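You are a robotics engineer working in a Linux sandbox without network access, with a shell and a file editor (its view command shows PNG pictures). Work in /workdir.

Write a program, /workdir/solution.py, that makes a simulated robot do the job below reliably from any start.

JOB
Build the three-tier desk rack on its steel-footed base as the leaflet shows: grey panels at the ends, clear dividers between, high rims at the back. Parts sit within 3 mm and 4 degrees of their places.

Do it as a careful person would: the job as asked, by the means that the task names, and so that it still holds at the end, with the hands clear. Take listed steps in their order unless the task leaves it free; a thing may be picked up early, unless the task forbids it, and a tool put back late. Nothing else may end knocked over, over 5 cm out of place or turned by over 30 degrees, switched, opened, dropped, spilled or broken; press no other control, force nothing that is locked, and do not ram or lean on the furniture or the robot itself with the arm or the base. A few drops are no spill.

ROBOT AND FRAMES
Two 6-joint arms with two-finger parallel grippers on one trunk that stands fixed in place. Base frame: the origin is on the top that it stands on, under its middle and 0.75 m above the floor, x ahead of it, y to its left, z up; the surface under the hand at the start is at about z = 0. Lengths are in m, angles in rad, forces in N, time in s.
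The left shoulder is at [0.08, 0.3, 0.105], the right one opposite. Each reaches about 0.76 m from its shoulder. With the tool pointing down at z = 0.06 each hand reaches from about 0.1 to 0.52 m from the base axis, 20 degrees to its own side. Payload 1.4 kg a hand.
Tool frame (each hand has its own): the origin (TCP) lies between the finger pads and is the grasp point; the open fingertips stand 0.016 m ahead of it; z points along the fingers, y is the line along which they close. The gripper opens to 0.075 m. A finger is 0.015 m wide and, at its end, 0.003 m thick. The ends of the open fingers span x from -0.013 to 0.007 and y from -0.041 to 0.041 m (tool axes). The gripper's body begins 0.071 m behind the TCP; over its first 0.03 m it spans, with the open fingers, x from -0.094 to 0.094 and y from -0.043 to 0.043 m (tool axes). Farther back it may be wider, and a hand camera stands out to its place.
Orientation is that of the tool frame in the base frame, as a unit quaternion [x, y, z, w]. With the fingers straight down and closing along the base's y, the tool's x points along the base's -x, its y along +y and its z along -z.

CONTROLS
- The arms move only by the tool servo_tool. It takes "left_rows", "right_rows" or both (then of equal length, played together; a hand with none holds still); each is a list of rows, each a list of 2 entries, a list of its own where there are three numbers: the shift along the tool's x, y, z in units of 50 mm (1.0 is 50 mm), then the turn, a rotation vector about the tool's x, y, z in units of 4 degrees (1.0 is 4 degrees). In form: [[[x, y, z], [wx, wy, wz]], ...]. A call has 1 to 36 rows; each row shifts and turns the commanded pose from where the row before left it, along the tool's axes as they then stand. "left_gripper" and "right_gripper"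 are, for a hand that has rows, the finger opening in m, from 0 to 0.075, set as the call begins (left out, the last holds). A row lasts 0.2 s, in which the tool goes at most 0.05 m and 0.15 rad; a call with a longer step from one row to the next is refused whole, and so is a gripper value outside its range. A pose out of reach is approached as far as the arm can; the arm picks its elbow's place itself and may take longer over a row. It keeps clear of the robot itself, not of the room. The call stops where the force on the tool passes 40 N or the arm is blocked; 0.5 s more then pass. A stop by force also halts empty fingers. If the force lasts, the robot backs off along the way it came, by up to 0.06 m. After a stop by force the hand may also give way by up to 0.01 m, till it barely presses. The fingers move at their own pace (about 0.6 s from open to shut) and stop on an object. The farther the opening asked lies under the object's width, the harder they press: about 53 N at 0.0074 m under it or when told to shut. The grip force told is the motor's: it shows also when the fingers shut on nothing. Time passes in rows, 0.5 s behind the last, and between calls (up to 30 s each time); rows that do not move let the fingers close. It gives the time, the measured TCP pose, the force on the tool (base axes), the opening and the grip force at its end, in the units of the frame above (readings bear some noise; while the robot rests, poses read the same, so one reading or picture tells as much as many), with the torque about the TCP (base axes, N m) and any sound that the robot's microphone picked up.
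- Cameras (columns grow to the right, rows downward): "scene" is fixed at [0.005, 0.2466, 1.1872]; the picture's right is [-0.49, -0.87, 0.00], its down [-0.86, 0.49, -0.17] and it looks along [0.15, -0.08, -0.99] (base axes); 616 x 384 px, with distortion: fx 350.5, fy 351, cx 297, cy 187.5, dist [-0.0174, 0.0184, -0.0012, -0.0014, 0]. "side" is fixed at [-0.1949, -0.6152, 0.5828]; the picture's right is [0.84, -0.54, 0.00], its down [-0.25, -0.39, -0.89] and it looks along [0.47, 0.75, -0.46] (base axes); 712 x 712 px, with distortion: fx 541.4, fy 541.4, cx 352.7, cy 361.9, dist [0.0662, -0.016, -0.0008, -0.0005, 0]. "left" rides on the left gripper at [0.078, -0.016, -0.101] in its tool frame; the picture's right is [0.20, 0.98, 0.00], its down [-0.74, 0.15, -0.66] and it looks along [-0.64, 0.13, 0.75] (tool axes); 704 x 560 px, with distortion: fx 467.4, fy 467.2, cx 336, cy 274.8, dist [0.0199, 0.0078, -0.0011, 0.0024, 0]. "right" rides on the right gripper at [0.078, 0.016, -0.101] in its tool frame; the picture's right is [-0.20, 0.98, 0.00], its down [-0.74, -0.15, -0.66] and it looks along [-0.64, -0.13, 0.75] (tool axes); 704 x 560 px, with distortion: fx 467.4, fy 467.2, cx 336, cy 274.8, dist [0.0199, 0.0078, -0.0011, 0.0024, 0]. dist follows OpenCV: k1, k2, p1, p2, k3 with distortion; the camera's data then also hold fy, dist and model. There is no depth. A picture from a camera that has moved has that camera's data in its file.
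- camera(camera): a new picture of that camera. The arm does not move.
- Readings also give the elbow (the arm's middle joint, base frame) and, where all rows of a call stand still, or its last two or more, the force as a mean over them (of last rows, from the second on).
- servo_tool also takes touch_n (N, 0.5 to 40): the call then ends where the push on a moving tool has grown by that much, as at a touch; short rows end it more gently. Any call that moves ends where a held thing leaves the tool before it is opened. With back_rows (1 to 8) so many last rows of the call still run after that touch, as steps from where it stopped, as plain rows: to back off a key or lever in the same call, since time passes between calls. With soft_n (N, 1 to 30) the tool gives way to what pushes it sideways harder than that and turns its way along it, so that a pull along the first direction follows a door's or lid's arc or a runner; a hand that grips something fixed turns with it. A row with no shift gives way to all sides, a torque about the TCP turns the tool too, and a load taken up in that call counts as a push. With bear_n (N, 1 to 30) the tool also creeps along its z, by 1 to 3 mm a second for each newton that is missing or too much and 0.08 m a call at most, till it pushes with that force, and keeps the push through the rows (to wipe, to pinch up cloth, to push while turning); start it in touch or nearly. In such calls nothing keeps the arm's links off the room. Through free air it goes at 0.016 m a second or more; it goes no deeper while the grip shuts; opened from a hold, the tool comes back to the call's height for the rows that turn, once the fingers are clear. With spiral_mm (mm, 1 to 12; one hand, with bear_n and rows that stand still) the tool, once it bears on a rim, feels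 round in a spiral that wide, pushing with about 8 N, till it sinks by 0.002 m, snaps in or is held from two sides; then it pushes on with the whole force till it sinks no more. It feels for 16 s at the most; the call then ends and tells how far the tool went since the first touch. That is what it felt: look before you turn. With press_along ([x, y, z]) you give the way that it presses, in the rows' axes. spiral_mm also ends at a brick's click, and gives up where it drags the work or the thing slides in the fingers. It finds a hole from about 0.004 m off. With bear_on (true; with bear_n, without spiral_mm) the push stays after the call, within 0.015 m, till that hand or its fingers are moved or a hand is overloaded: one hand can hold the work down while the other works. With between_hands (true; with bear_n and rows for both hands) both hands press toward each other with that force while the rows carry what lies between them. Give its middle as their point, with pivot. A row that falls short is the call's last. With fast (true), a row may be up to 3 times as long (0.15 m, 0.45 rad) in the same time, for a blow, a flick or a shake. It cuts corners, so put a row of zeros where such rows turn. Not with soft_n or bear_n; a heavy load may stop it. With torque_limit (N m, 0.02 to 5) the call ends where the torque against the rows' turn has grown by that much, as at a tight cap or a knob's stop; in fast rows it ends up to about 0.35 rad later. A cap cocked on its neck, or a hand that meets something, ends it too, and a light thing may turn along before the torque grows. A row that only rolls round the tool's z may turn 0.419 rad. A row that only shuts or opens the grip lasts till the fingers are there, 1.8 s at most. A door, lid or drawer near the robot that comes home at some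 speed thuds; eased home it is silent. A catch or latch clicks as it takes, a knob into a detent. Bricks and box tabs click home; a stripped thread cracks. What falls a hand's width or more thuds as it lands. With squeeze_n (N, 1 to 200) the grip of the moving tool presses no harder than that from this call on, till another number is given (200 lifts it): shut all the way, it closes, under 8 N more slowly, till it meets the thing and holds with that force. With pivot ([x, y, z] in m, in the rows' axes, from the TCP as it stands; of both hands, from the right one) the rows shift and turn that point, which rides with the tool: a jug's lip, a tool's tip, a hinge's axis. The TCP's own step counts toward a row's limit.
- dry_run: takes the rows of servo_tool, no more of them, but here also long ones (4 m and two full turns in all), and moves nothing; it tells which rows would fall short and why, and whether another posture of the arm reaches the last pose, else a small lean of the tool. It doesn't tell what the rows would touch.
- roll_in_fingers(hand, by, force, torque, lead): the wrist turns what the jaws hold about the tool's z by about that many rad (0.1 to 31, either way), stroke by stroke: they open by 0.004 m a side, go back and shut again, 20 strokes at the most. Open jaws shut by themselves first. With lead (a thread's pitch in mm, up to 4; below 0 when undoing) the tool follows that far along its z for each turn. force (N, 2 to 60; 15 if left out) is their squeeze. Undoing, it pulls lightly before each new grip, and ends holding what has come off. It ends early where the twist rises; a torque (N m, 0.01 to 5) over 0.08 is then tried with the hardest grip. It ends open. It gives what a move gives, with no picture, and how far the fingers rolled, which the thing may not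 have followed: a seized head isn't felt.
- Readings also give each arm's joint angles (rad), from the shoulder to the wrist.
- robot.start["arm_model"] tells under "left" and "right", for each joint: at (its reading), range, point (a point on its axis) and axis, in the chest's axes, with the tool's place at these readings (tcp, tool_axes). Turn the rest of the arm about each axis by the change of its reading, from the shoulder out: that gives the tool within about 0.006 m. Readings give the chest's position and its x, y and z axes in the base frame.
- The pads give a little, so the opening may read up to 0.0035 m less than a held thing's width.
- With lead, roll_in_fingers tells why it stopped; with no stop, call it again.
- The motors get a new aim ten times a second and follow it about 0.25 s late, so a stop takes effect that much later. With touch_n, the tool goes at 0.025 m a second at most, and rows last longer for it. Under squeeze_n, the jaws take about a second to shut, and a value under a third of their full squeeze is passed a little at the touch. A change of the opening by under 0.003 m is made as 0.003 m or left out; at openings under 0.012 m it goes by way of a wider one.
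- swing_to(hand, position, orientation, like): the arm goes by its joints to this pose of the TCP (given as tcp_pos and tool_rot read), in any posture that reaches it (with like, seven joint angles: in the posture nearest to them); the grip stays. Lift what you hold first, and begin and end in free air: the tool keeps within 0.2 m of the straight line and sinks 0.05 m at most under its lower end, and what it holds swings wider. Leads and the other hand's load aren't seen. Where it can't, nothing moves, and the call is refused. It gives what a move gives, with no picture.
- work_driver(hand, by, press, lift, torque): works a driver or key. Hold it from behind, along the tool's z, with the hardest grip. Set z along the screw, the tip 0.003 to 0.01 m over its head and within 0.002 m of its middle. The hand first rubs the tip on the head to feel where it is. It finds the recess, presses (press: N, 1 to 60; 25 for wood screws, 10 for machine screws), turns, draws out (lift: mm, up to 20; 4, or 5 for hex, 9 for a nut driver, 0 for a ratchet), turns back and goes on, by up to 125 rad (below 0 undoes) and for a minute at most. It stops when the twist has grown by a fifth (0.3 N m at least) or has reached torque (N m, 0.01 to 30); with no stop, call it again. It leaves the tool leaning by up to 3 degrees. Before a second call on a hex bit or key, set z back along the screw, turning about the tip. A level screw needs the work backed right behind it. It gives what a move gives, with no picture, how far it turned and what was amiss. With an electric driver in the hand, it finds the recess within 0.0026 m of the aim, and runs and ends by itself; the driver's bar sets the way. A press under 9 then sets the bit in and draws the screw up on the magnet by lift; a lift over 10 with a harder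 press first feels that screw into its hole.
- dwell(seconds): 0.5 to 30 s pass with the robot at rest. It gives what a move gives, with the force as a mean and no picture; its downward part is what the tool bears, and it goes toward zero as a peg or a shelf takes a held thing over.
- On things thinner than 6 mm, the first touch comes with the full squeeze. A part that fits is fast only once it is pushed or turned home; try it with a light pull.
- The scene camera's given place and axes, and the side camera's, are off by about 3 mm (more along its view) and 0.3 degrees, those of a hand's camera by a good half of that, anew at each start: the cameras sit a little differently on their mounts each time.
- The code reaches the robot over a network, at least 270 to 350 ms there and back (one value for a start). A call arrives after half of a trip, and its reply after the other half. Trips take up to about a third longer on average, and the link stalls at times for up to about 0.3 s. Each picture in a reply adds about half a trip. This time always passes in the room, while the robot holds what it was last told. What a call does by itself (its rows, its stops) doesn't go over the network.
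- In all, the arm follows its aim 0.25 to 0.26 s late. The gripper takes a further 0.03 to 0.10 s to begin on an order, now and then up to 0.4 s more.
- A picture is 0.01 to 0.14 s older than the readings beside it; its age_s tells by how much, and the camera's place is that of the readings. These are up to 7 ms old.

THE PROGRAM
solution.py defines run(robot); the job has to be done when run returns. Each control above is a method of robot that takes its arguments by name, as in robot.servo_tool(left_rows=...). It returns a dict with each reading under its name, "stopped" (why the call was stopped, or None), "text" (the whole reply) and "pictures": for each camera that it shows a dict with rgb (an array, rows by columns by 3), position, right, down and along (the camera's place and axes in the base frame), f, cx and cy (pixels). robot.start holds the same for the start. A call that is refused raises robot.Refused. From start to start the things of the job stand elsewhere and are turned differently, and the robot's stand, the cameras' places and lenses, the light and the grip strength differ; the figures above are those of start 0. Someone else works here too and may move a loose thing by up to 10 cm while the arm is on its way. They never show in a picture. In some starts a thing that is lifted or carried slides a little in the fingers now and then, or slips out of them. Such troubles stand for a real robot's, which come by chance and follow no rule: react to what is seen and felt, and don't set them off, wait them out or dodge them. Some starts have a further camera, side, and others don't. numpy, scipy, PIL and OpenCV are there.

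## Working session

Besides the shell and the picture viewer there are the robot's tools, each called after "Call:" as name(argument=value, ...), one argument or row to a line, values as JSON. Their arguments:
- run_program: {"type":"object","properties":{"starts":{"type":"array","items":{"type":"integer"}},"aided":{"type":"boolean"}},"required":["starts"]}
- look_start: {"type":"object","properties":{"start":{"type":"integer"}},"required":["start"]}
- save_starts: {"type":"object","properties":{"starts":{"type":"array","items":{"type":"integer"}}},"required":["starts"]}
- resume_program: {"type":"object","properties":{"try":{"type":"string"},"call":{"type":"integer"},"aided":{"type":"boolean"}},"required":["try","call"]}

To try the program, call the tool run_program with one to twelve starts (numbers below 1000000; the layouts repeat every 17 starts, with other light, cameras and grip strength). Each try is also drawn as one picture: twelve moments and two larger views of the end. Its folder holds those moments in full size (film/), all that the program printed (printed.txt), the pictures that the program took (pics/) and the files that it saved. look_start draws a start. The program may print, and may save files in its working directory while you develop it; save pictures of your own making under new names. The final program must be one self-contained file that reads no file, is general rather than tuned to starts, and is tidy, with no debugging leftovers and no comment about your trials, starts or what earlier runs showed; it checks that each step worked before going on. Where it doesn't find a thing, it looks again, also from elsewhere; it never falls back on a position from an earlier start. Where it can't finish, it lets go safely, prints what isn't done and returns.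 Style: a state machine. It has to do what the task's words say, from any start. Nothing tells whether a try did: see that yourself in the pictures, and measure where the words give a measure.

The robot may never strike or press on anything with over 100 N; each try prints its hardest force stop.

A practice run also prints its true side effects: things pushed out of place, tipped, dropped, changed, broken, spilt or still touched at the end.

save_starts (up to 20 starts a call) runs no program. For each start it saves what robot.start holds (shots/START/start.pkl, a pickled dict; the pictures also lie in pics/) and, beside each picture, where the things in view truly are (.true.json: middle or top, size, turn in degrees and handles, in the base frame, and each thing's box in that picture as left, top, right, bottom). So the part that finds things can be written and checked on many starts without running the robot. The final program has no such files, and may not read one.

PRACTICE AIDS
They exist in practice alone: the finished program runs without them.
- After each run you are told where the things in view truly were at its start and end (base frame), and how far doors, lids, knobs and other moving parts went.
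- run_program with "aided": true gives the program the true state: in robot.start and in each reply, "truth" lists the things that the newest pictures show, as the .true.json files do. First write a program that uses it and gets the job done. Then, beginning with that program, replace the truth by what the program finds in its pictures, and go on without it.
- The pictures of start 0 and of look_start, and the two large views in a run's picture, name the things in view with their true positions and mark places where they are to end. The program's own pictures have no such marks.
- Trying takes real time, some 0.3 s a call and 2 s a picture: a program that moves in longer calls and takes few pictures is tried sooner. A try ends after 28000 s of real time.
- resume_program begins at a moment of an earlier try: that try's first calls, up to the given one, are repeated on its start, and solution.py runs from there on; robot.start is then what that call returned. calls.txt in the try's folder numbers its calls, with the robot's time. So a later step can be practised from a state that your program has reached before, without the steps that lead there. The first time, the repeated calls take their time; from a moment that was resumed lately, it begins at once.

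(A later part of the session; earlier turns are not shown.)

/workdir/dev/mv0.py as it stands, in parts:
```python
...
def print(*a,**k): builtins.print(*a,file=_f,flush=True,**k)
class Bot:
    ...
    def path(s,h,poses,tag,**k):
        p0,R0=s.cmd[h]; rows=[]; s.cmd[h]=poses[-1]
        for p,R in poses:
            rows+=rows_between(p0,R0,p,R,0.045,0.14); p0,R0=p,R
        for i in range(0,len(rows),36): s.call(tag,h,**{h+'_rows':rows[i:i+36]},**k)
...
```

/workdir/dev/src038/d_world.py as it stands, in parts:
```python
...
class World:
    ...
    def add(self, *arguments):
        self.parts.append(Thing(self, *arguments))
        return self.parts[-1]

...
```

Call:
run_program(
  starts=[364,365,366,367,368,369,370,371,372,373,374,375],
)

```text
start 364: the program ran to its end; ended at 878 s after 324 calls; force stops 0; side effects: none; picture: runs/038_start364/film.png
truly, at the start (base frame, m): rack base middle [0.262, 0.348, 0.029], turned 73.0 degrees; grey end panel middle [0.293, 0.135, 0.055], turned -90.0 degrees; clear rack divider middle [0.293, 0.091, 0.055], turned -90.0 degrees; grey end panel middle [0.293, 0.047, 0.055], turned -90.0 degrees; black rack shelf middle [0.132, 0.702, 0.025], turned -103.0 degrees; grey end panel middle [0.293, 0.003, 0.055], turned -90.0 degrees; clear rack divider middle [0.293, -0.041, 0.055], turned -90.0 degrees; grey end panel middle [0.293, -0.085, 0.055], turned -90.0 degrees; black rack shelf middle [0.426, 0.724, 0.025], turned -167.0 degrees; leaflet middle [0.57, 0.053, 0.133], turned -102.0 degrees
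truly, at the end (base frame, m): rack base middle [0.328, 0.249, 0.029], turned 158.0 degrees; grey end panel middle [0.213, 0.297, 0.171], turned -22.0 degrees; clear rack divider middle [0.362, 0.236, 0.069], turned -22.0 degrees; grey end panel middle [0.213, 0.296, 0.069], turned -22.0 degrees; black rack shelf middle [0.328, 0.25, 0.135], turned 158.0 degrees; grey end panel middle [0.443, 0.203, 0.069], turned -22.0 degrees; clear rack divider middle [0.362, 0.237, 0.171], turned -22.0 degrees; grey end panel middle [0.443, 0.204, 0.171], turned -22.0 degrees; black rack shelf middle [0.328, 0.25, 0.237], turned 158.0 degrees; leaflet middle [0.57, 0.053, 0.133], turned -102.0 degrees
The rack is built.

start 365: the program ran to its end; ended at 985 s after 355 calls; force stops 0; side effects: none; picture: runs/038_start365/film.png
truly, at the start (base frame, m): rack base middle [0.225, 0.201, 0.029], turned 82.0 degrees; grey end panel middle [0.243, -0.065, 0.055], turned -90.0 degrees; clear rack divider middle [0.243, -0.109, 0.055], turned -90.0 degrees; grey end panel middle [0.243, -0.153, 0.055], turned -90.0 degrees; black rack shelf middle [0.162, 0.569, 0.025], turned 79.0 degrees; grey end panel middle [0.243, -0.197, 0.055], turned -90.0 degrees; clear rack divider middle [0.243, -0.241, 0.055], turned -90.0 degrees; grey end panel middle [0.243, -0.285, 0.055], turned -90.0 degrees; black rack shelf middle [0.416, 0.496, 0.025], turned 163.0 degrees; leaflet middle [0.515, -0.176, 0.133], turned -79.0 degrees
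truly, at the end (base frame, m): rack base middle [0.324, 0.107, 0.029], turned 6.0 degrees; grey end panel middle [0.448, 0.12, 0.171], turned -174.0 degrees; clear rack divider middle [0.289, 0.104, 0.171], turned 6.0 degrees; grey end panel middle [0.448, 0.12, 0.069], turned -174.0 degrees; black rack shelf middle [0.324, 0.108, 0.135], turned 6.0 degrees; grey end panel middle [0.201, 0.095, 0.171], turned 6.0 degrees; clear rack divider middle [0.288, 0.104, 0.069], turned 6.0 degrees; grey end panel middle [0.201, 0.095, 0.069], turned 6.0 degrees; black rack shelf middle [0.324, 0.107, 0.237], turned 6.0 degrees; leaflet middle [0.515, -0.176, 0.133], turned -79.0 degrees
Setback in grasp: the shelf has left the fingers
The rack is built.

start 366: the program ran to its end; ended at 945 s after 310 calls; force stops 0; side effects: none; picture: runs/038_start366/film.png
truly, at the start (base frame, m): rack base middle [0.269, -0.122, 0.029], turned -91.0 degrees; grey end panel middle [0.293, -0.365, 0.055], turned -90.0 degrees; clear rack divider middle [0.293, -0.409, 0.055], turned -90.0 degrees; grey end panel middle [0.293, -0.453, 0.055], turned -90.0 degrees; black rack shelf middle [0.23, 0.251, 0.025], turned 94.0 degrees; grey end panel middle [0.293, -0.497, 0.055], turned -90.0 degrees; clear rack divider middle [0.293, -0.541, 0.055], turned -90.0 degrees; grey end panel middle [0.293, -0.585, 0.055], turned -90.0 degrees; black rack shelf middle [0.524, 0.223, 0.025], turned 49.0 degrees; leaflet middle [0.516, -0.359, 0.133], turned -70.0 degrees
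truly, at the end (base frame, m): rack base middle [0.244, -0.03, 0.029], turned -29.0 degrees; grey end panel middle [0.135, 0.031, 0.069], turned -29.0 degrees; clear rack divider middle [0.212, -0.012, 0.069], turned -29.0 degrees; grey end panel middle [0.352, -0.09, 0.171], turned -29.0 degrees; black rack shelf middle [0.243, -0.03, 0.237], turned -29.0 degrees; grey end panel middle [0.352, -0.09, 0.069], turned -29.0 degrees; clear rack divider middle [0.212, -0.012, 0.171], turned -29.0 degrees; grey end panel middle [0.135, 0.031, 0.171], turned -29.0 degrees; black rack shelf middle [0.244, -0.03, 0.135], turned -29.0 degrees; leaflet middle [0.516, -0.359, 0.133], turned -70.0 degrees
The rack is built.

start 367: the program ran to its end; ended at 983 s after 361 calls; force stops 0; side effects: none; picture: runs/038_start367/film.png
truly, at the start (base frame, m): rack base middle [0.219, -0.094, 0.029], turned -177.0 degrees; grey end panel middle [0.293, -0.365, 0.055], turned -90.0 degrees; clear rack divider middle [0.293, -0.409, 0.055], turned -90.0 degrees; grey end panel middle [0.293, -0.453, 0.055], turned -90.0 degrees; black rack shelf middle [0.229, 0.175, 0.025], turned 96.0 degrees; grey end panel middle [0.293, -0.497, 0.055], turned -90.0 degrees; clear rack divider middle [0.293, -0.541, 0.055], turned -90.0 degrees; grey end panel middle [0.293, -0.585, 0.055], turned -90.0 degrees; black rack shelf middle [0.515, 0.083, 0.025], turned 90.0 degrees; leaflet middle [0.505, -0.498, 0.133], turned -100.0 degrees
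truly, at the end (base frame, m): rack base middle [0.212, -0.121, 0.029], turned -43.0 degrees; grey end panel middle [0.303, -0.206, 0.069], turned -43.0 degrees; clear rack divider middle [0.187, -0.096, 0.171], turned -43.0 degrees; grey end panel middle [0.303, -0.205, 0.171], turned -43.0 degrees; black rack shelf middle [0.213, -0.121, 0.237], turned -43.0 degrees; grey end panel middle [0.122, -0.037, 0.069], turned -43.0 degrees; clear rack divider middle [0.186, -0.097, 0.069], turned -43.0 degrees; grey end panel middle [0.122, -0.036, 0.171], turned -43.0 degrees; black rack shelf middle [0.213, -0.121, 0.135], turned -43.0 degrees; leaflet middle [0.505, -0.498, 0.133], turned -100.0 degrees
The rack is built.

start 368: the program ran to its end; ended at 896 s after 340 calls; force stops 0; side effects: none; picture: runs/038_start368/film.png
truly, at the start (base frame, m): rack base middle [0.283, 0.21, 0.029], turned -147.0 degrees; grey end panel middle [0.293, 0.035, 0.055], turned -90.0 degrees; clear rack divider middle [0.293, -0.009, 0.055], turned -90.0 degrees; grey end panel middle [0.293, -0.053, 0.055], turned -90.0 degrees; black rack shelf middle [0.147, 0.53, 0.025], turned -29.0 degrees; grey end panel middle [0.293, -0.097, 0.055], turned -90.0 degrees; clear rack divider middle [0.293, -0.141, 0.055], turned -90.0 degrees; grey end panel middle [0.293, -0.185, 0.055], turned -90.0 degrees; black rack shelf middle [0.426, 0.547, 0.025], turned -102.0 degrees; leaflet middle [0.58, -0.06, 0.133], turned -94.0 degrees
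truly, at the end (base frame, m): rack base middle [0.299, 0.19, 0.029], turned 144.0 degrees; grey end panel middle [0.198, 0.262, 0.171], turned -35.0 degrees; grey end panel middle [0.401, 0.119, 0.171], turned -35.0 degrees; black rack shelf middle [0.3, 0.191, 0.237], turned 145.0 degrees; grey end panel middle [0.198, 0.262, 0.069], turned -36.0 degrees; clear rack divider middle [0.329, 0.17, 0.069], turned -36.0 degrees; grey end panel middle [0.4, 0.119, 0.069], turned -36.0 degrees; black rack shelf middle [0.299, 0.19, 0.135], turned 145.0 degrees; leaflet middle [0.58, -0.06, 0.133], turned -94.0 degrees
The rack is built.

start 369: the program ran to its end; ended at 834 s after 288 calls; force stops 0; side effects: none; picture: runs/038_start369/film.png
truly, at the start (base frame, m): rack base middle [0.24, 0.037, 0.029], turned 57.0 degrees; grey end panel middle [0.293, -0.165, 0.055], turned -90.0 degrees; clear rack divider middle [0.293, -0.209, 0.055], turned -90.0 degrees; grey end panel middle [0.293, -0.253, 0.055], turned -90.0 degrees; black rack shelf middle [0.211, 0.426, 0.025], turned -95.0 degrees; grey end panel middle [0.293, -0.297, 0.055], turned -90.0 degrees; clear rack divider middle [0.293, -0.341, 0.055], turned -90.0 degrees; grey end panel middle [0.293, -0.385, 0.055], turned -90.0 degrees; black rack shelf middle [0.525, 0.437, 0.025], turned 126.0 degrees; leaflet middle [0.618, -0.143, 0.133], turned -87.0 degrees
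truly, at the end (base frame, m): rack base middle [0.279, 0.004, 0.029], turned 146.0 degrees; grey end panel middle [0.177, 0.074, 0.171], turned -34.0 degrees; clear rack divider middle [0.309, -0.015, 0.171], turned -34.0 degrees; grey end panel middle [0.382, -0.065, 0.069], turned -34.0 degrees; black rack shelf middle [0.279, 0.005, 0.237], turned 146.0 degrees; grey end panel middle [0.177, 0.074, 0.069], turned -34.0 degrees; clear rack divider middle [0.309, -0.016, 0.069], turned -34.0 degrees; grey end panel middle [0.382, -0.064, 0.171], turned -34.0 degrees; black rack shelf middle [0.279, 0.005, 0.135], turned 146.0 degrees; leaflet middle [0.618, -0.143, 0.133], turned -87.0 degrees
The rack is built.

start 370: the program ran to its end; ended at 1036 s after 381 calls; force stops 0; side effects: none; picture: runs/038_start370/film.png
truly, at the start (base frame, m): rack base middle [0.202, 0.16, 0.029], turned 83.0 degrees; grey end panel middle [0.243, -0.115, 0.055], turned -90.0 degrees; clear rack divider middle [0.243, -0.159, 0.055], turned -90.0 degrees; grey end panel middle [0.243, -0.203, 0.055], turned -90.0 degrees; black rack shelf middle [0.102, 0.491, 0.025], turned 157.0 degrees; grey end panel middle [0.243, -0.247, 0.055], turned -90.0 degrees; clear rack divider middle [0.243, -0.291, 0.055], turned -90.0 degrees; grey end panel middle [0.243, -0.335, 0.055], turned -90.0 degrees; black rack shelf middle [0.383, 0.248, 0.025], turned -83.0 degrees; leaflet middle [0.522, -0.196, 0.133], turned -93.0 degrees
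truly, at the end (base frame, m): rack base middle [0.237, 0.017, 0.029], turned -22.0 degrees; grey end panel middle [0.352, -0.029, 0.171], turned -22.0 degrees; clear rack divider middle [0.204, 0.032, 0.171], turned -22.0 degrees; grey end panel middle [0.122, 0.065, 0.171], turned -22.0 degrees; black rack shelf middle [0.237, 0.019, 0.237], turned -22.0 degrees; grey end panel middle [0.351, -0.029, 0.069], turned -22.0 degrees; clear rack divider middle [0.203, 0.031, 0.069], turned -22.0 degrees; grey end panel middle [0.122, 0.064, 0.069], turned -22.0 degrees; black rack shelf middle [0.237, 0.018, 0.135], turned -22.0 degrees; leaflet middle [0.522, -0.196, 0.133], turned -93.0 degrees
Setback in grasp: the base has left the fingers
The rack is built.

start 371: the program ran to its end; ended at 864 s after 324 calls; force stops 0; side effects: none; picture: runs/038_start371/film.png
truly, at the start (base frame, m): rack base middle [0.331, -0.135, 0.029], turned -92.0 degrees; grey end panel middle [0.293, -0.365, 0.055], turned -90.0 degrees; clear rack divider middle [0.293, -0.409, 0.055], turned -90.0 degrees; grey end panel middle [0.293, -0.453, 0.055], turned -90.0 degrees; black rack shelf middle [0.188, 0.098, 0.025], turned -88.0 degrees; grey end panel middle [0.293, -0.497, 0.055], turned -90.0 degrees; clear rack divider middle [0.293, -0.541, 0.055], turned -90.0 degrees; grey end panel middle [0.293, -0.585, 0.055], turned -90.0 degrees; black rack shelf middle [0.399, 0.223, 0.025], turned -83.0 degrees; leaflet middle [0.562, -0.493, 0.133], turned -97.0 degrees
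truly, at the end (base frame, m): rack base middle [0.415, -0.126, 0.029], turned 164.0 degrees; grey end panel middle [0.296, -0.09, 0.069], turned -16.0 degrees; clear rack divider middle [0.449, -0.136, 0.069], turned -16.0 degrees; grey end panel middle [0.296, -0.09, 0.171], turned -16.0 degrees; black rack shelf middle [0.415, -0.125, 0.135], turned 164.0 degrees; grey end panel middle [0.534, -0.16, 0.069], turned -16.0 degrees; clear rack divider middle [0.449, -0.135, 0.171], turned -16.0 degrees; grey end panel middle [0.534, -0.16, 0.171], turned -16.0 degrees; black rack shelf middle [0.415, -0.125, 0.237], turned 164.0 degrees; leaflet middle [0.562, -0.493, 0.133], turned -97.0 degrees
The rack is built.

start 372: the program ran to its end; ended at 958 s after 347 calls; force stops 0; side effects: none; picture: runs/038_start372/film.png
truly, at the start (base frame, m): rack base middle [0.288, 0.197, 0.029], turned -104.0 degrees; grey end panel middle [0.293, -0.015, 0.055], turned -90.0 degrees; clear rack divider middle [0.293, -0.059, 0.055], turned -90.0 degrees; grey end panel middle [0.293, -0.103, 0.055], turned -90.0 degrees; black rack shelf middle [0.176, 0.587, 0.025], turned 110.0 degrees; grey end panel middle [0.293, -0.147, 0.055], turned -90.0 degrees; clear rack divider middle [0.293, -0.191, 0.055], turned -90.0 degrees; grey end panel middle [0.293, -0.235, 0.055], turned -90.0 degrees; black rack shelf middle [0.483, 0.583, 0.025], turned 129.0 degrees; leaflet middle [0.52, 0.033, 0.133], turned -90.0 degrees
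truly, at the end (base frame, m): rack base middle [0.285, 0.19, 0.029], turned 113.0 degrees; grey end panel middle [0.236, 0.304, 0.069], turned -67.0 degrees; clear rack divider middle [0.299, 0.157, 0.171], turned -66.0 degrees; grey end panel middle [0.334, 0.077, 0.171], turned -66.0 degrees; black rack shelf middle [0.284, 0.19, 0.237], turned 114.0 degrees; grey end panel middle [0.235, 0.304, 0.171], turned -66.0 degrees; black rack shelf middle [0.285, 0.19, 0.135], turned 114.0 degrees; leaflet middle [0.52, 0.033, 0.133], turned -90.0 degrees
The rack is built.

start 373: the program ran to its end; ended at 999 s after 341 calls; force stops 0; side effects: none; picture: runs/038_start373/film.png
truly, at the start (base frame, m): rack base middle [0.346, 0.317, 0.029], turned -93.0 degrees; grey end panel middle [0.293, 0.135, 0.055], turned -90.0 degrees; clear rack divider middle [0.293, 0.091, 0.055], turned -90.0 degrees; grey end panel middle [0.293, 0.047, 0.055], turned -90.0 degrees; black rack shelf middle [0.135, 0.607, 0.025], turned -101.0 degrees; grey end panel middle [0.293, 0.003, 0.055], turned -90.0 degrees; clear rack divider middle [0.293, -0.041, 0.055], turned -90.0 degrees; grey end panel middle [0.293, -0.085, 0.055], turned -90.0 degrees; black rack shelf middle [0.382, 0.699, 0.025], turned -37.0 degrees; leaflet middle [0.558, 0.124, 0.133], turned -82.0 degrees
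truly, at the end (base frame, m): rack base middle [0.358, 0.407, 0.029], turned 63.0 degrees; grey end panel middle [0.303, 0.296, 0.171], turned -117.0 degrees; grey end panel middle [0.302, 0.296, 0.069], turned -117.0 degrees; black rack shelf middle [0.358, 0.407, 0.135], turned 63.0 degrees; grey end panel middle [0.414, 0.517, 0.069], turned -117.0 degrees; clear rack divider middle [0.342, 0.375, 0.171], turned -117.0 degrees; grey end panel middle [0.414, 0.518, 0.171], turned -117.0 degrees; black rack shelf middle [0.359, 0.407, 0.237], turned 63.0 degrees; leaflet middle [0.558, 0.124, 0.133], turned -82.0 degrees
The rack is built.

start 374: the simulator could not run this start; take another

start 375: the program ran to its end; ended at 861 s after 300 calls; force stops 0; side effects: none; picture: runs/038_start375/film.png
truly, at the start (base frame, m): rack base middle [0.213, 0.114, 0.029], turned -79.0 degrees; grey end panel middle [0.243, -0.115, 0.055], turned -90.0 degrees; clear rack divider middle [0.243, -0.159, 0.055], turned -90.0 degrees; grey end panel middle [0.243, -0.203, 0.055], turned -90.0 degrees; black rack shelf middle [0.156, 0.528, 0.025], turned -83.0 degrees; grey end panel middle [0.243, -0.247, 0.055], turned -90.0 degrees; clear rack divider middle [0.243, -0.291, 0.055], turned -90.0 degrees; grey end panel middle [0.243, -0.335, 0.055], turned -90.0 degrees; black rack shelf middle [0.467, 0.403, 0.025], turned -91.0 degrees; leaflet middle [0.53, -0.068, 0.133], turned -101.0 degrees
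truly, at the end (base frame, m): rack base middle [0.225, 0.052, 0.029], turned 143.0 degrees; grey end panel middle [0.126, 0.127, 0.171], turned -37.0 degrees; clear rack divider middle [0.253, 0.03, 0.171], turned -37.0 degrees; grey end panel middle [0.323, -0.023, 0.171], turned -37.0 degrees; black rack shelf middle [0.224, 0.052, 0.135], turned 143.0 degrees; grey end panel middle [0.126, 0.127, 0.069], turned -37.0 degrees; clear rack divider middle [0.253, 0.03, 0.069], turned -37.0 degrees; grey end panel middle [0.323, -0.023, 0.069], turned -37.0 degrees; black rack shelf middle [0.224, 0.052, 0.237], turned 143.0 degrees; leaflet middle [0.53, -0.068, 0.133], turned -101.0 degrees
The rack is built.
```

```bash
cd /workdir; cat > /tmp/chk.py <<'E'
import numpy as np
D={
364:"B .328 .249 .029 158;G .213 .297 .171 -22;C .362 .236 .069 -22;G .213 .296 .069 -22;S .328 .25 .135 158;G .443 .203 .069 -22;C .362 .237 .171 -22;G .443 .204 .171 -22;S .328 .25 .237 158",
365:"B .324 .107 .029 6;G .448 .12 .171 -174;C .289 .104 .171 6;G .448 .12 .069 -174;S .324 .108 .135 6;G .201 .095 .171 6;C .288 .104 .069 6;G .201 .095 .069 6;S .324 .107 .237 6",
366:"B .244 -.03 .029 -29;G .135 .031 .069 -29;C .212 -.012 .069 -29;G .352 -.09 .171 -29;S .243 -.03 .237 -29;G .352 -.09 .069 -29;C .212 -.012 .171 -29;G .135 .031 .171 -29;S .244 -.03 .135 -29",
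367:"B .212 -.121 .029 -43;G .303 -.206 .069 -43;C .187 -.096 .171 -43;G .303 -.205 .171 -43;S .213 -.121 .237 -43;G .122 -.037 .069 -43;C .186 -.097 .069 -43;G .122 -.036 .171 -43;S .213 -.121 .135 -43",
368:"B .299 .19 .029 144;G .198 .262 .171 -35;G .401 .119 .171 -35;S .3 .191 .237 145;G .198 .262 .069 -36;C .329 .17 .069 -36;G .4 .119 .069 -36;S .299 .19 .135 145",
369:"B .279 .004 .029 146;G .177 .074 .171 -34;C .309 -.015 .171 -34;G .382 -.065 .069 -34;S .279 .005 .237 146;G .177 .074 .069 -34;C .309 -.016 .069 -34;G .382 -.064 .171 -34;S .279 .005 .135 146",
370:"B .237 .017 .029 -22;G .352 -.029 .171 -22;C .204 .032 .171 -22;G .122 .065 .171 -22;S .237 .019 .237 -22;G .351 -.029 .069 -22;C .203 .031 .069 -22;G .122 .064 .069 -22;S .237 .018 .135 -22",
371:"B .415 -.126 .029 164;G .296 -.09 .069 -16;C .449 -.136 .069 -16;G .296 -.09 .171 -16;S .415 -.125 .135 164;G .534 -.16 .069 -16;C .449 -.135 .171 -16;G .534 -.16 .171 -16;S .415 -.125 .237 164",
372:"B .285 .19 .029 113;G .236 .304 .069 -67;C .299 .157 .171 -66;G .334 .077 .171 -66;S .284 .19 .237 114;G .235 .304 .171 -66;S .285 .19 .135 114",
373:"B .358 .407 .029 63;G .303 .296 .171 -117;G .302 .296 .069 -117;S .358 .407 .135 63;G .414 .517 .069 -117;C .342 .375 .171 -117;G .414 .518 .171 -117;S .359 .407 .237 63",
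375:"B .225 .052 .029 143;G .126 .127 .171 -37;C .253 .03 .171 -37;G .323 -.023 .171 -37;S .224 .052 .135 143;G .126 .127 .069 -37;C .253 .03 .069 -37;G .323 -.023 .069 -37;S .224 .052 .237 143"}
P={'G':[(s*124.4,0,z) for s in(-1,1) for z in(69,171)],'C':[(-36.2,0,69),(-36.2,0,171)],'S':[(0,0,135),(0,0,237)]}
for n,s in D.items():
    T=[(t.split()[0],np.array(t.split()[1:4],float)*1000,float(t.split()[4])) for t in s.split(';')]
    _,b,a=T[0];c,s_=np.cos(np.radians(a)),np.sin(np.radians(a));w=[];ang=[];used=set()
    for k,p,y in T[1:]:
        d=p-b;q=np.array([c*d[0]+s_*d[1],-s_*d[0]+c*d[1],p[2]]);e=np.linalg.norm(q-np.array(P[k]),axis=1);w.append(e.min());used.add((k,e.argmin()))
        m=360 if k=='S' else 180;ang.append(abs((y-a+m/2)%m-m/2))
    print(n,len(T)-1,'parts listed,',len(used),'places; worst %.1f mm %.0f deg'%(max(w),max(ang)))
E
python /tmp/chk.py; ls runs/038_start372/pics | tail -4; python - <<'E'
import glob,cv2,numpy as np,os
for n in (368,372,373):
    fs=sorted(glob.glob(f'/workdir/runs/038_start{n}/pics/*.png'));print(n,len(fs),[os.path.basename(f)[:-4] for f in fs if 'left' in f or 'right' in f][-22:])
E
```

```text
364 8 parts listed, 8 places; worst 1.6 mm 0 deg
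365 8 parts listed, 8 places; worst 1.3 mm 0 deg
366 8 parts listed, 8 places; worst 1.0 mm 0 deg
367 8 parts listed, 8 places; worst 1.5 mm 0 deg
368 7 parts listed, 7 places; worst 2.5 mm 1 deg
369 8 parts listed, 8 places; worst 1.6 mm 0 deg
370 8 parts listed, 8 places; worst 2.0 mm 0 deg
371 8 parts listed, 8 places; worst 1.8 mm 0 deg
372 6 parts listed, 6 places; worst 1.6 mm 1 deg
373 7 parts listed, 7 places; worst 1.5 mm 0 deg
375 8 parts listed, 8 places; worst 1.4 mm 0 deg
384_right.json
384_right.png
388_left.json
388_left.png
368 135 ['318_left', '326_right', '327_left', '330_right', '331_left', '333_right', '334_left', '338_right', '340_right', '345_left', '347_left', '349_left', '352_left', '355_left', '358_right', '365_left', '366_right', '370_left', '371_right', '374_left', '375_right', '379_left']
372 141 ['330_left', '332_left', '334_left', '336_left', '339_left', '342_left', '349_left', '351_left', '353_left', '356_left', '359_left', '364_left', '366_right', '371_left', '372_right', '375_left', '376_right', '379_left', '380_right', '383_left', '384_right', '388_left']
373 130 ['311_left', '312_right', '317_left', '318_right', '324_left', '326_left', '328_left', '331_left', '334_left', '336_left', '344_left', '346_left', '348_left', '351_left', '354_left', '359_left', '362_right', '368_left', '369_right', '372_left', '373_right', '377_left']
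```

```bash
cd /workdir; python - <<'E'
import glob,cv2,numpy as np,os
rows=[]
for n,names in ((368,['366_right','375_right','379_left']),(372,['366_right','384_right','388_left']),(373,['362_right','373_right','377_left'])):
    ims=[]
    for m in names:
        im=cv2.imread(f'runs/038_start{n}/pics/{m}.png');im=(np.clip(im/220.,0,1)**.6*255).astype(np.uint8);im=np.ascontiguousarray(cv2.resize(im,(560,445))[::-1,::-1]);cv2.putText(im,f'{n} {m}',(5,20),0,.7,(0,255,255),2);ims.append(im)
    rows.append(np.hstack(ims))
cv2.imwrite('/tmp/hid.png',np.vstack(rows))
E
```

```text
(no output)
```

View /tmp/hid.png

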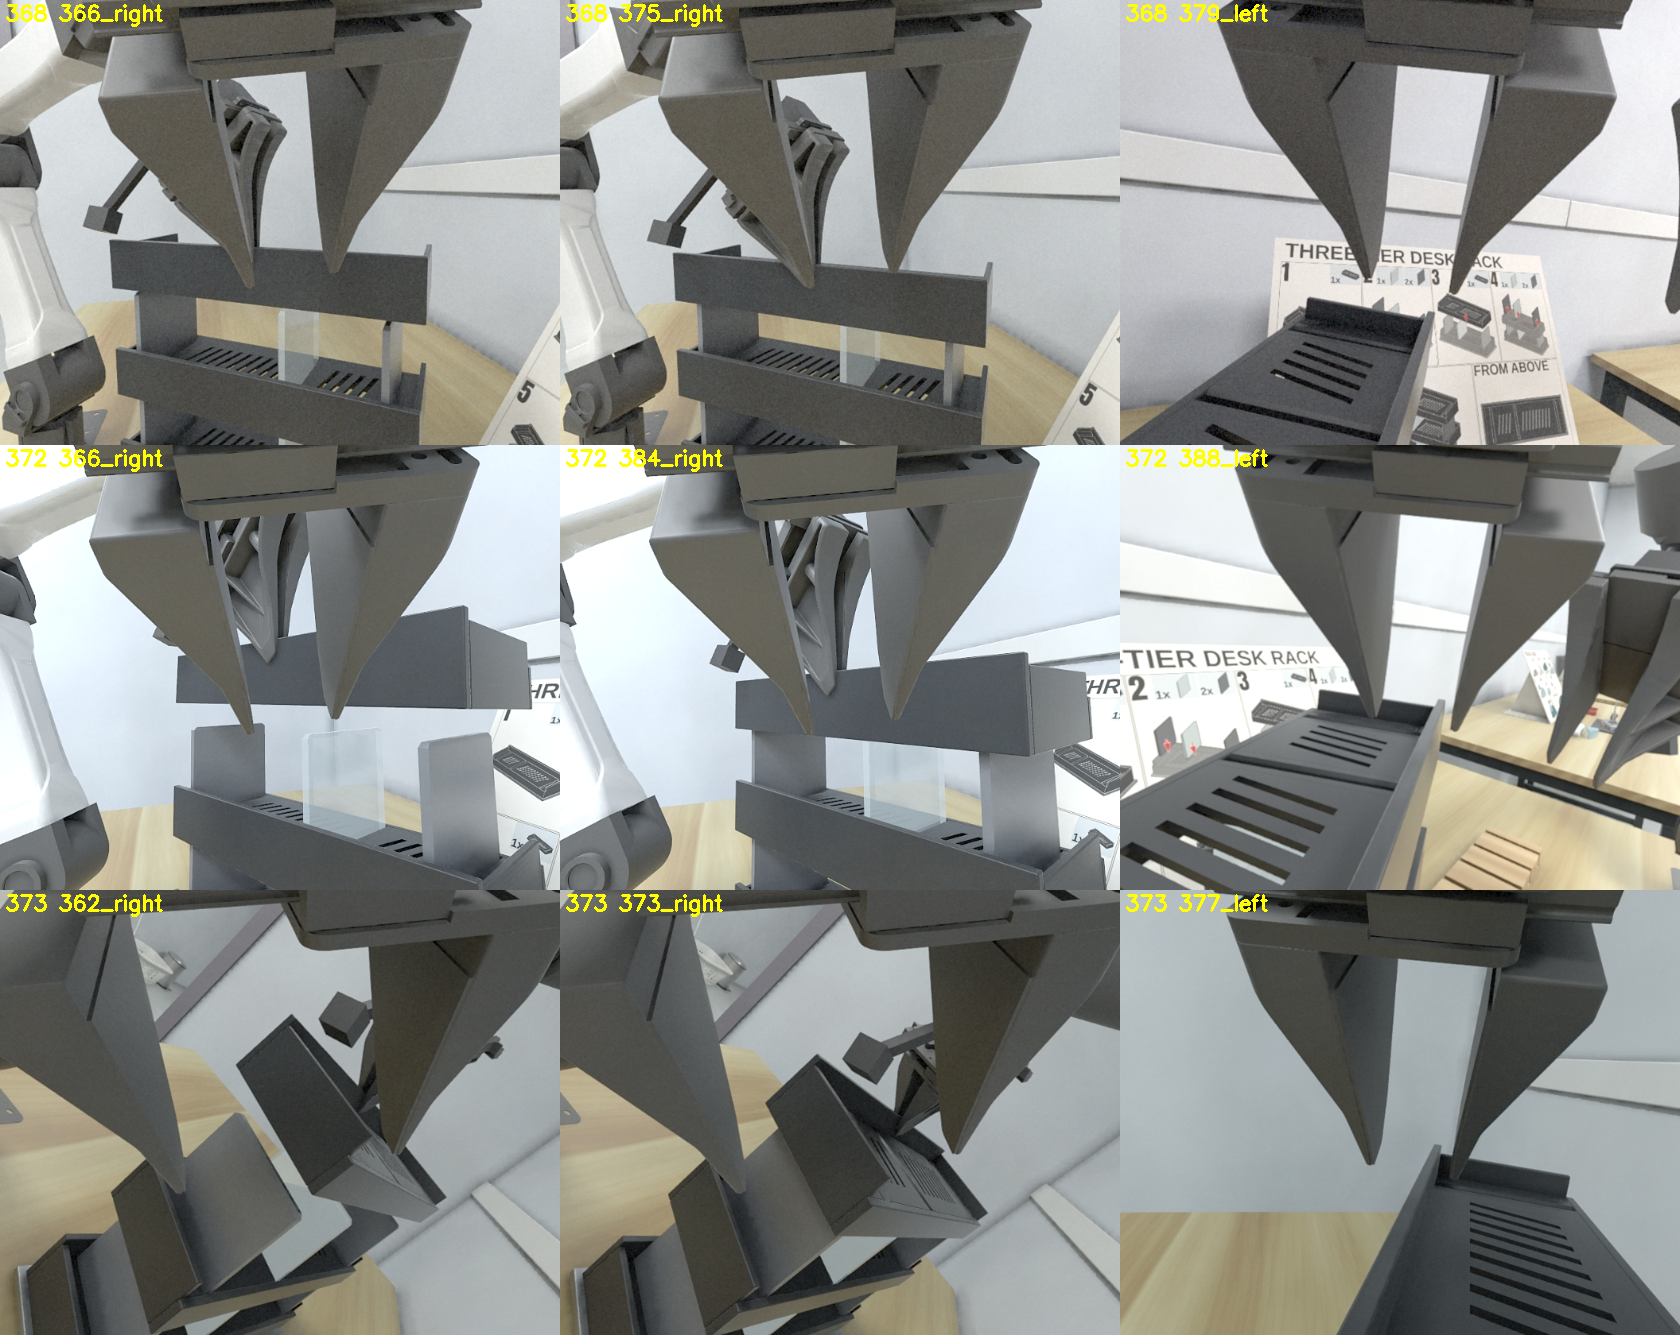

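```bash
cd /workdir; python - <<'E'
import glob,cv2,numpy as np,os
fs=[f for f in sorted(glob.glob('runs/038_start372/pics/*.png')) if 165<int(os.path.basename(f)[:3])<235 and ('right' in f or 'side' in f)]
print([os.path.basename(f) for f in fs])
fs=fs[::max(1,len(fs)//6)][:6];ims=[]
for f in fs:
    im=cv2.imread(f);im=(np.clip(im/220.,0,1)**.6*255).astype(np.uint8);im=np.ascontiguousarray(cv2.resize(im,(500,400))[::-1,::-1]);cv2.putText(im,os.path.basename(f),(5,20),0,.7,(0,255,255),2);ims.append(im)
ims+=[ims[0]*0]*(6-len(ims))
cv2.imwrite('/tmp/hid.png',np.vstack([np.hstack(ims[:3]),np.hstack(ims[3:])]))
E
md5sum solution.py runs/038_start372/solution.py; grep -nE "open\(|pickle|truth|imwrite|imread|time\.|TODO|start [0-9]" solution.py; grep -n "print(" solution.py; head -30 solution.py; python - <<'E'
import ast,re
s=open('/workdir/solution.py').read();t=ast.parse(s)
names=[n.name for n in ast.walk(t) if isinstance(n,(ast.FunctionDef,ast.ClassDef))]+[x.id for n in t.body if isinstance(n,ast.Assign) for g in n.targets for x in ast.walk(g) if isinstance(x,ast.Name)]
print('unused:',[n for n in set(names) if len(re.findall(r'\b%s\b'%n,s))<2])
E
```

```text
['169_right.png', '204_right.png', '210_right.png', '214_right.png', '217_right.png', '221_right.png']
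c7184e9b2735e45661620df276a86706  solution.py
c7184e9b2735e45661620df276a86706  runs/038_start372/solution.py
1952:                print(f"Setback in {state.__name__}: {trouble}")
2336:        print("The rack is built.")
2371:        print("Not done; not in place:", ", ".join(left))
"""Builds the three-tier desk rack with two soft, coarsely calibrated arms.

Edge models of the parts are fitted to the camera pictures, and one Kalman filter holds
the places of the parts together with the errors of the arms and cameras. A planner picks
grips that reach both ends of each move, and a state machine works through the leaflet.
Poses are 4x4 matrices; lengths are in m and angles in rad.
"""
import contextlib
import itertools

import cv2
import numpy as np
from numpy.linalg import inv, norm
from scipy.sparse.csgraph import dijkstra
from scipy.spatial import ConvexHull
from scipy.spatial.transform import Rotation

X, Y, Z = np.eye(3)
DEG = np.pi / 180
SIDES = ("left", "right")


# ---------------------------------------------------------------- poses

def frame(shift=(0, 0, 0), turn=(0, 0, 0)):
    """Pose from a shift and a rotation vector; both may be stacks."""
    shift, turn = np.broadcast_arrays(np.asarray(shift, float), np.asarray(turn, float))
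    pose = np.zeros(shift.shape[:-1] + (4, 4))
    matrices = Rotation.from_rotvec(turn.reshape(-1, 3).copy()).as_matrix()
    pose[..., :3, :3] = matrices.reshape(turn.shape + (3,))
unused: ['run']
```

View /tmp/hid.png

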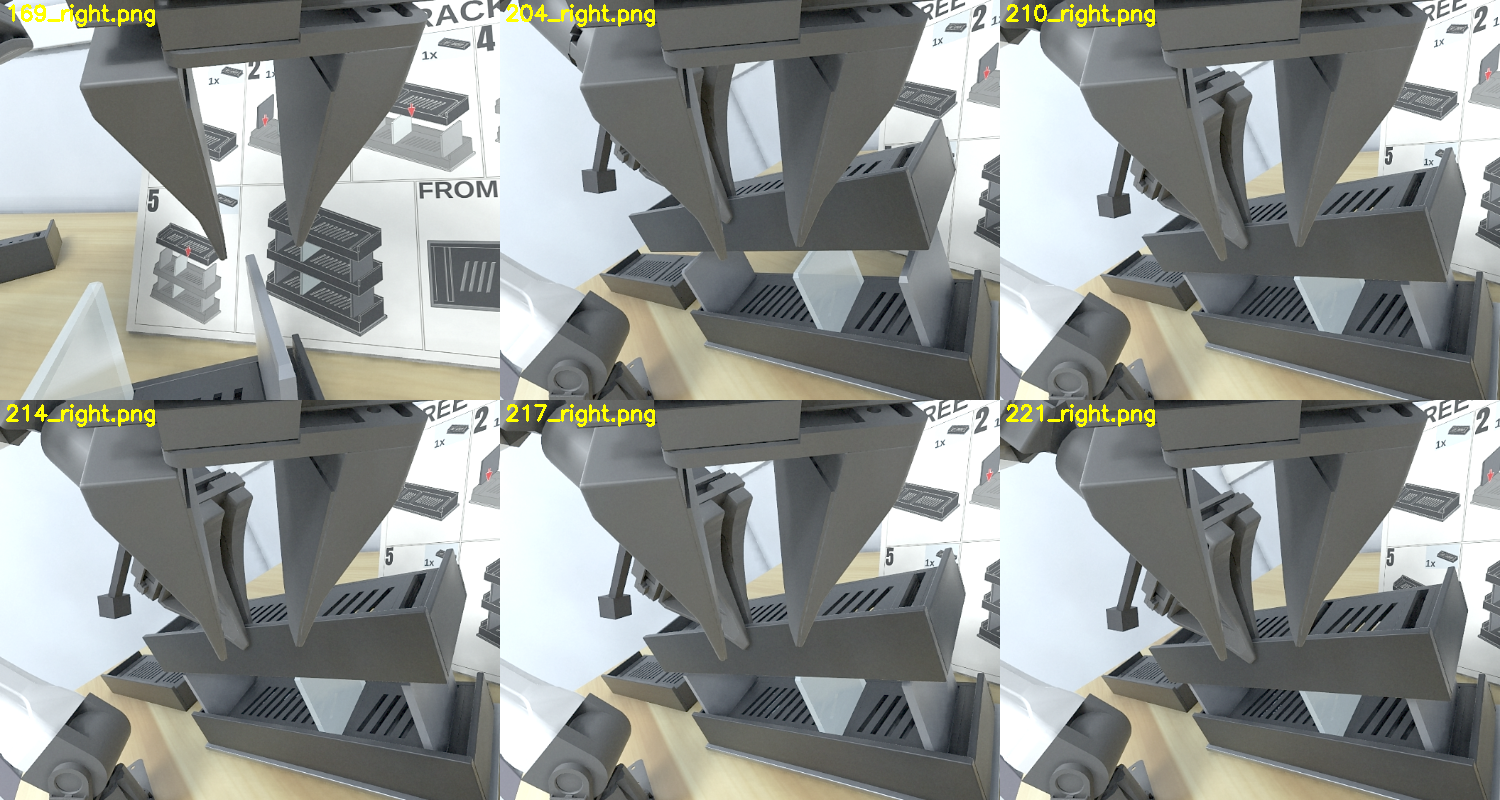

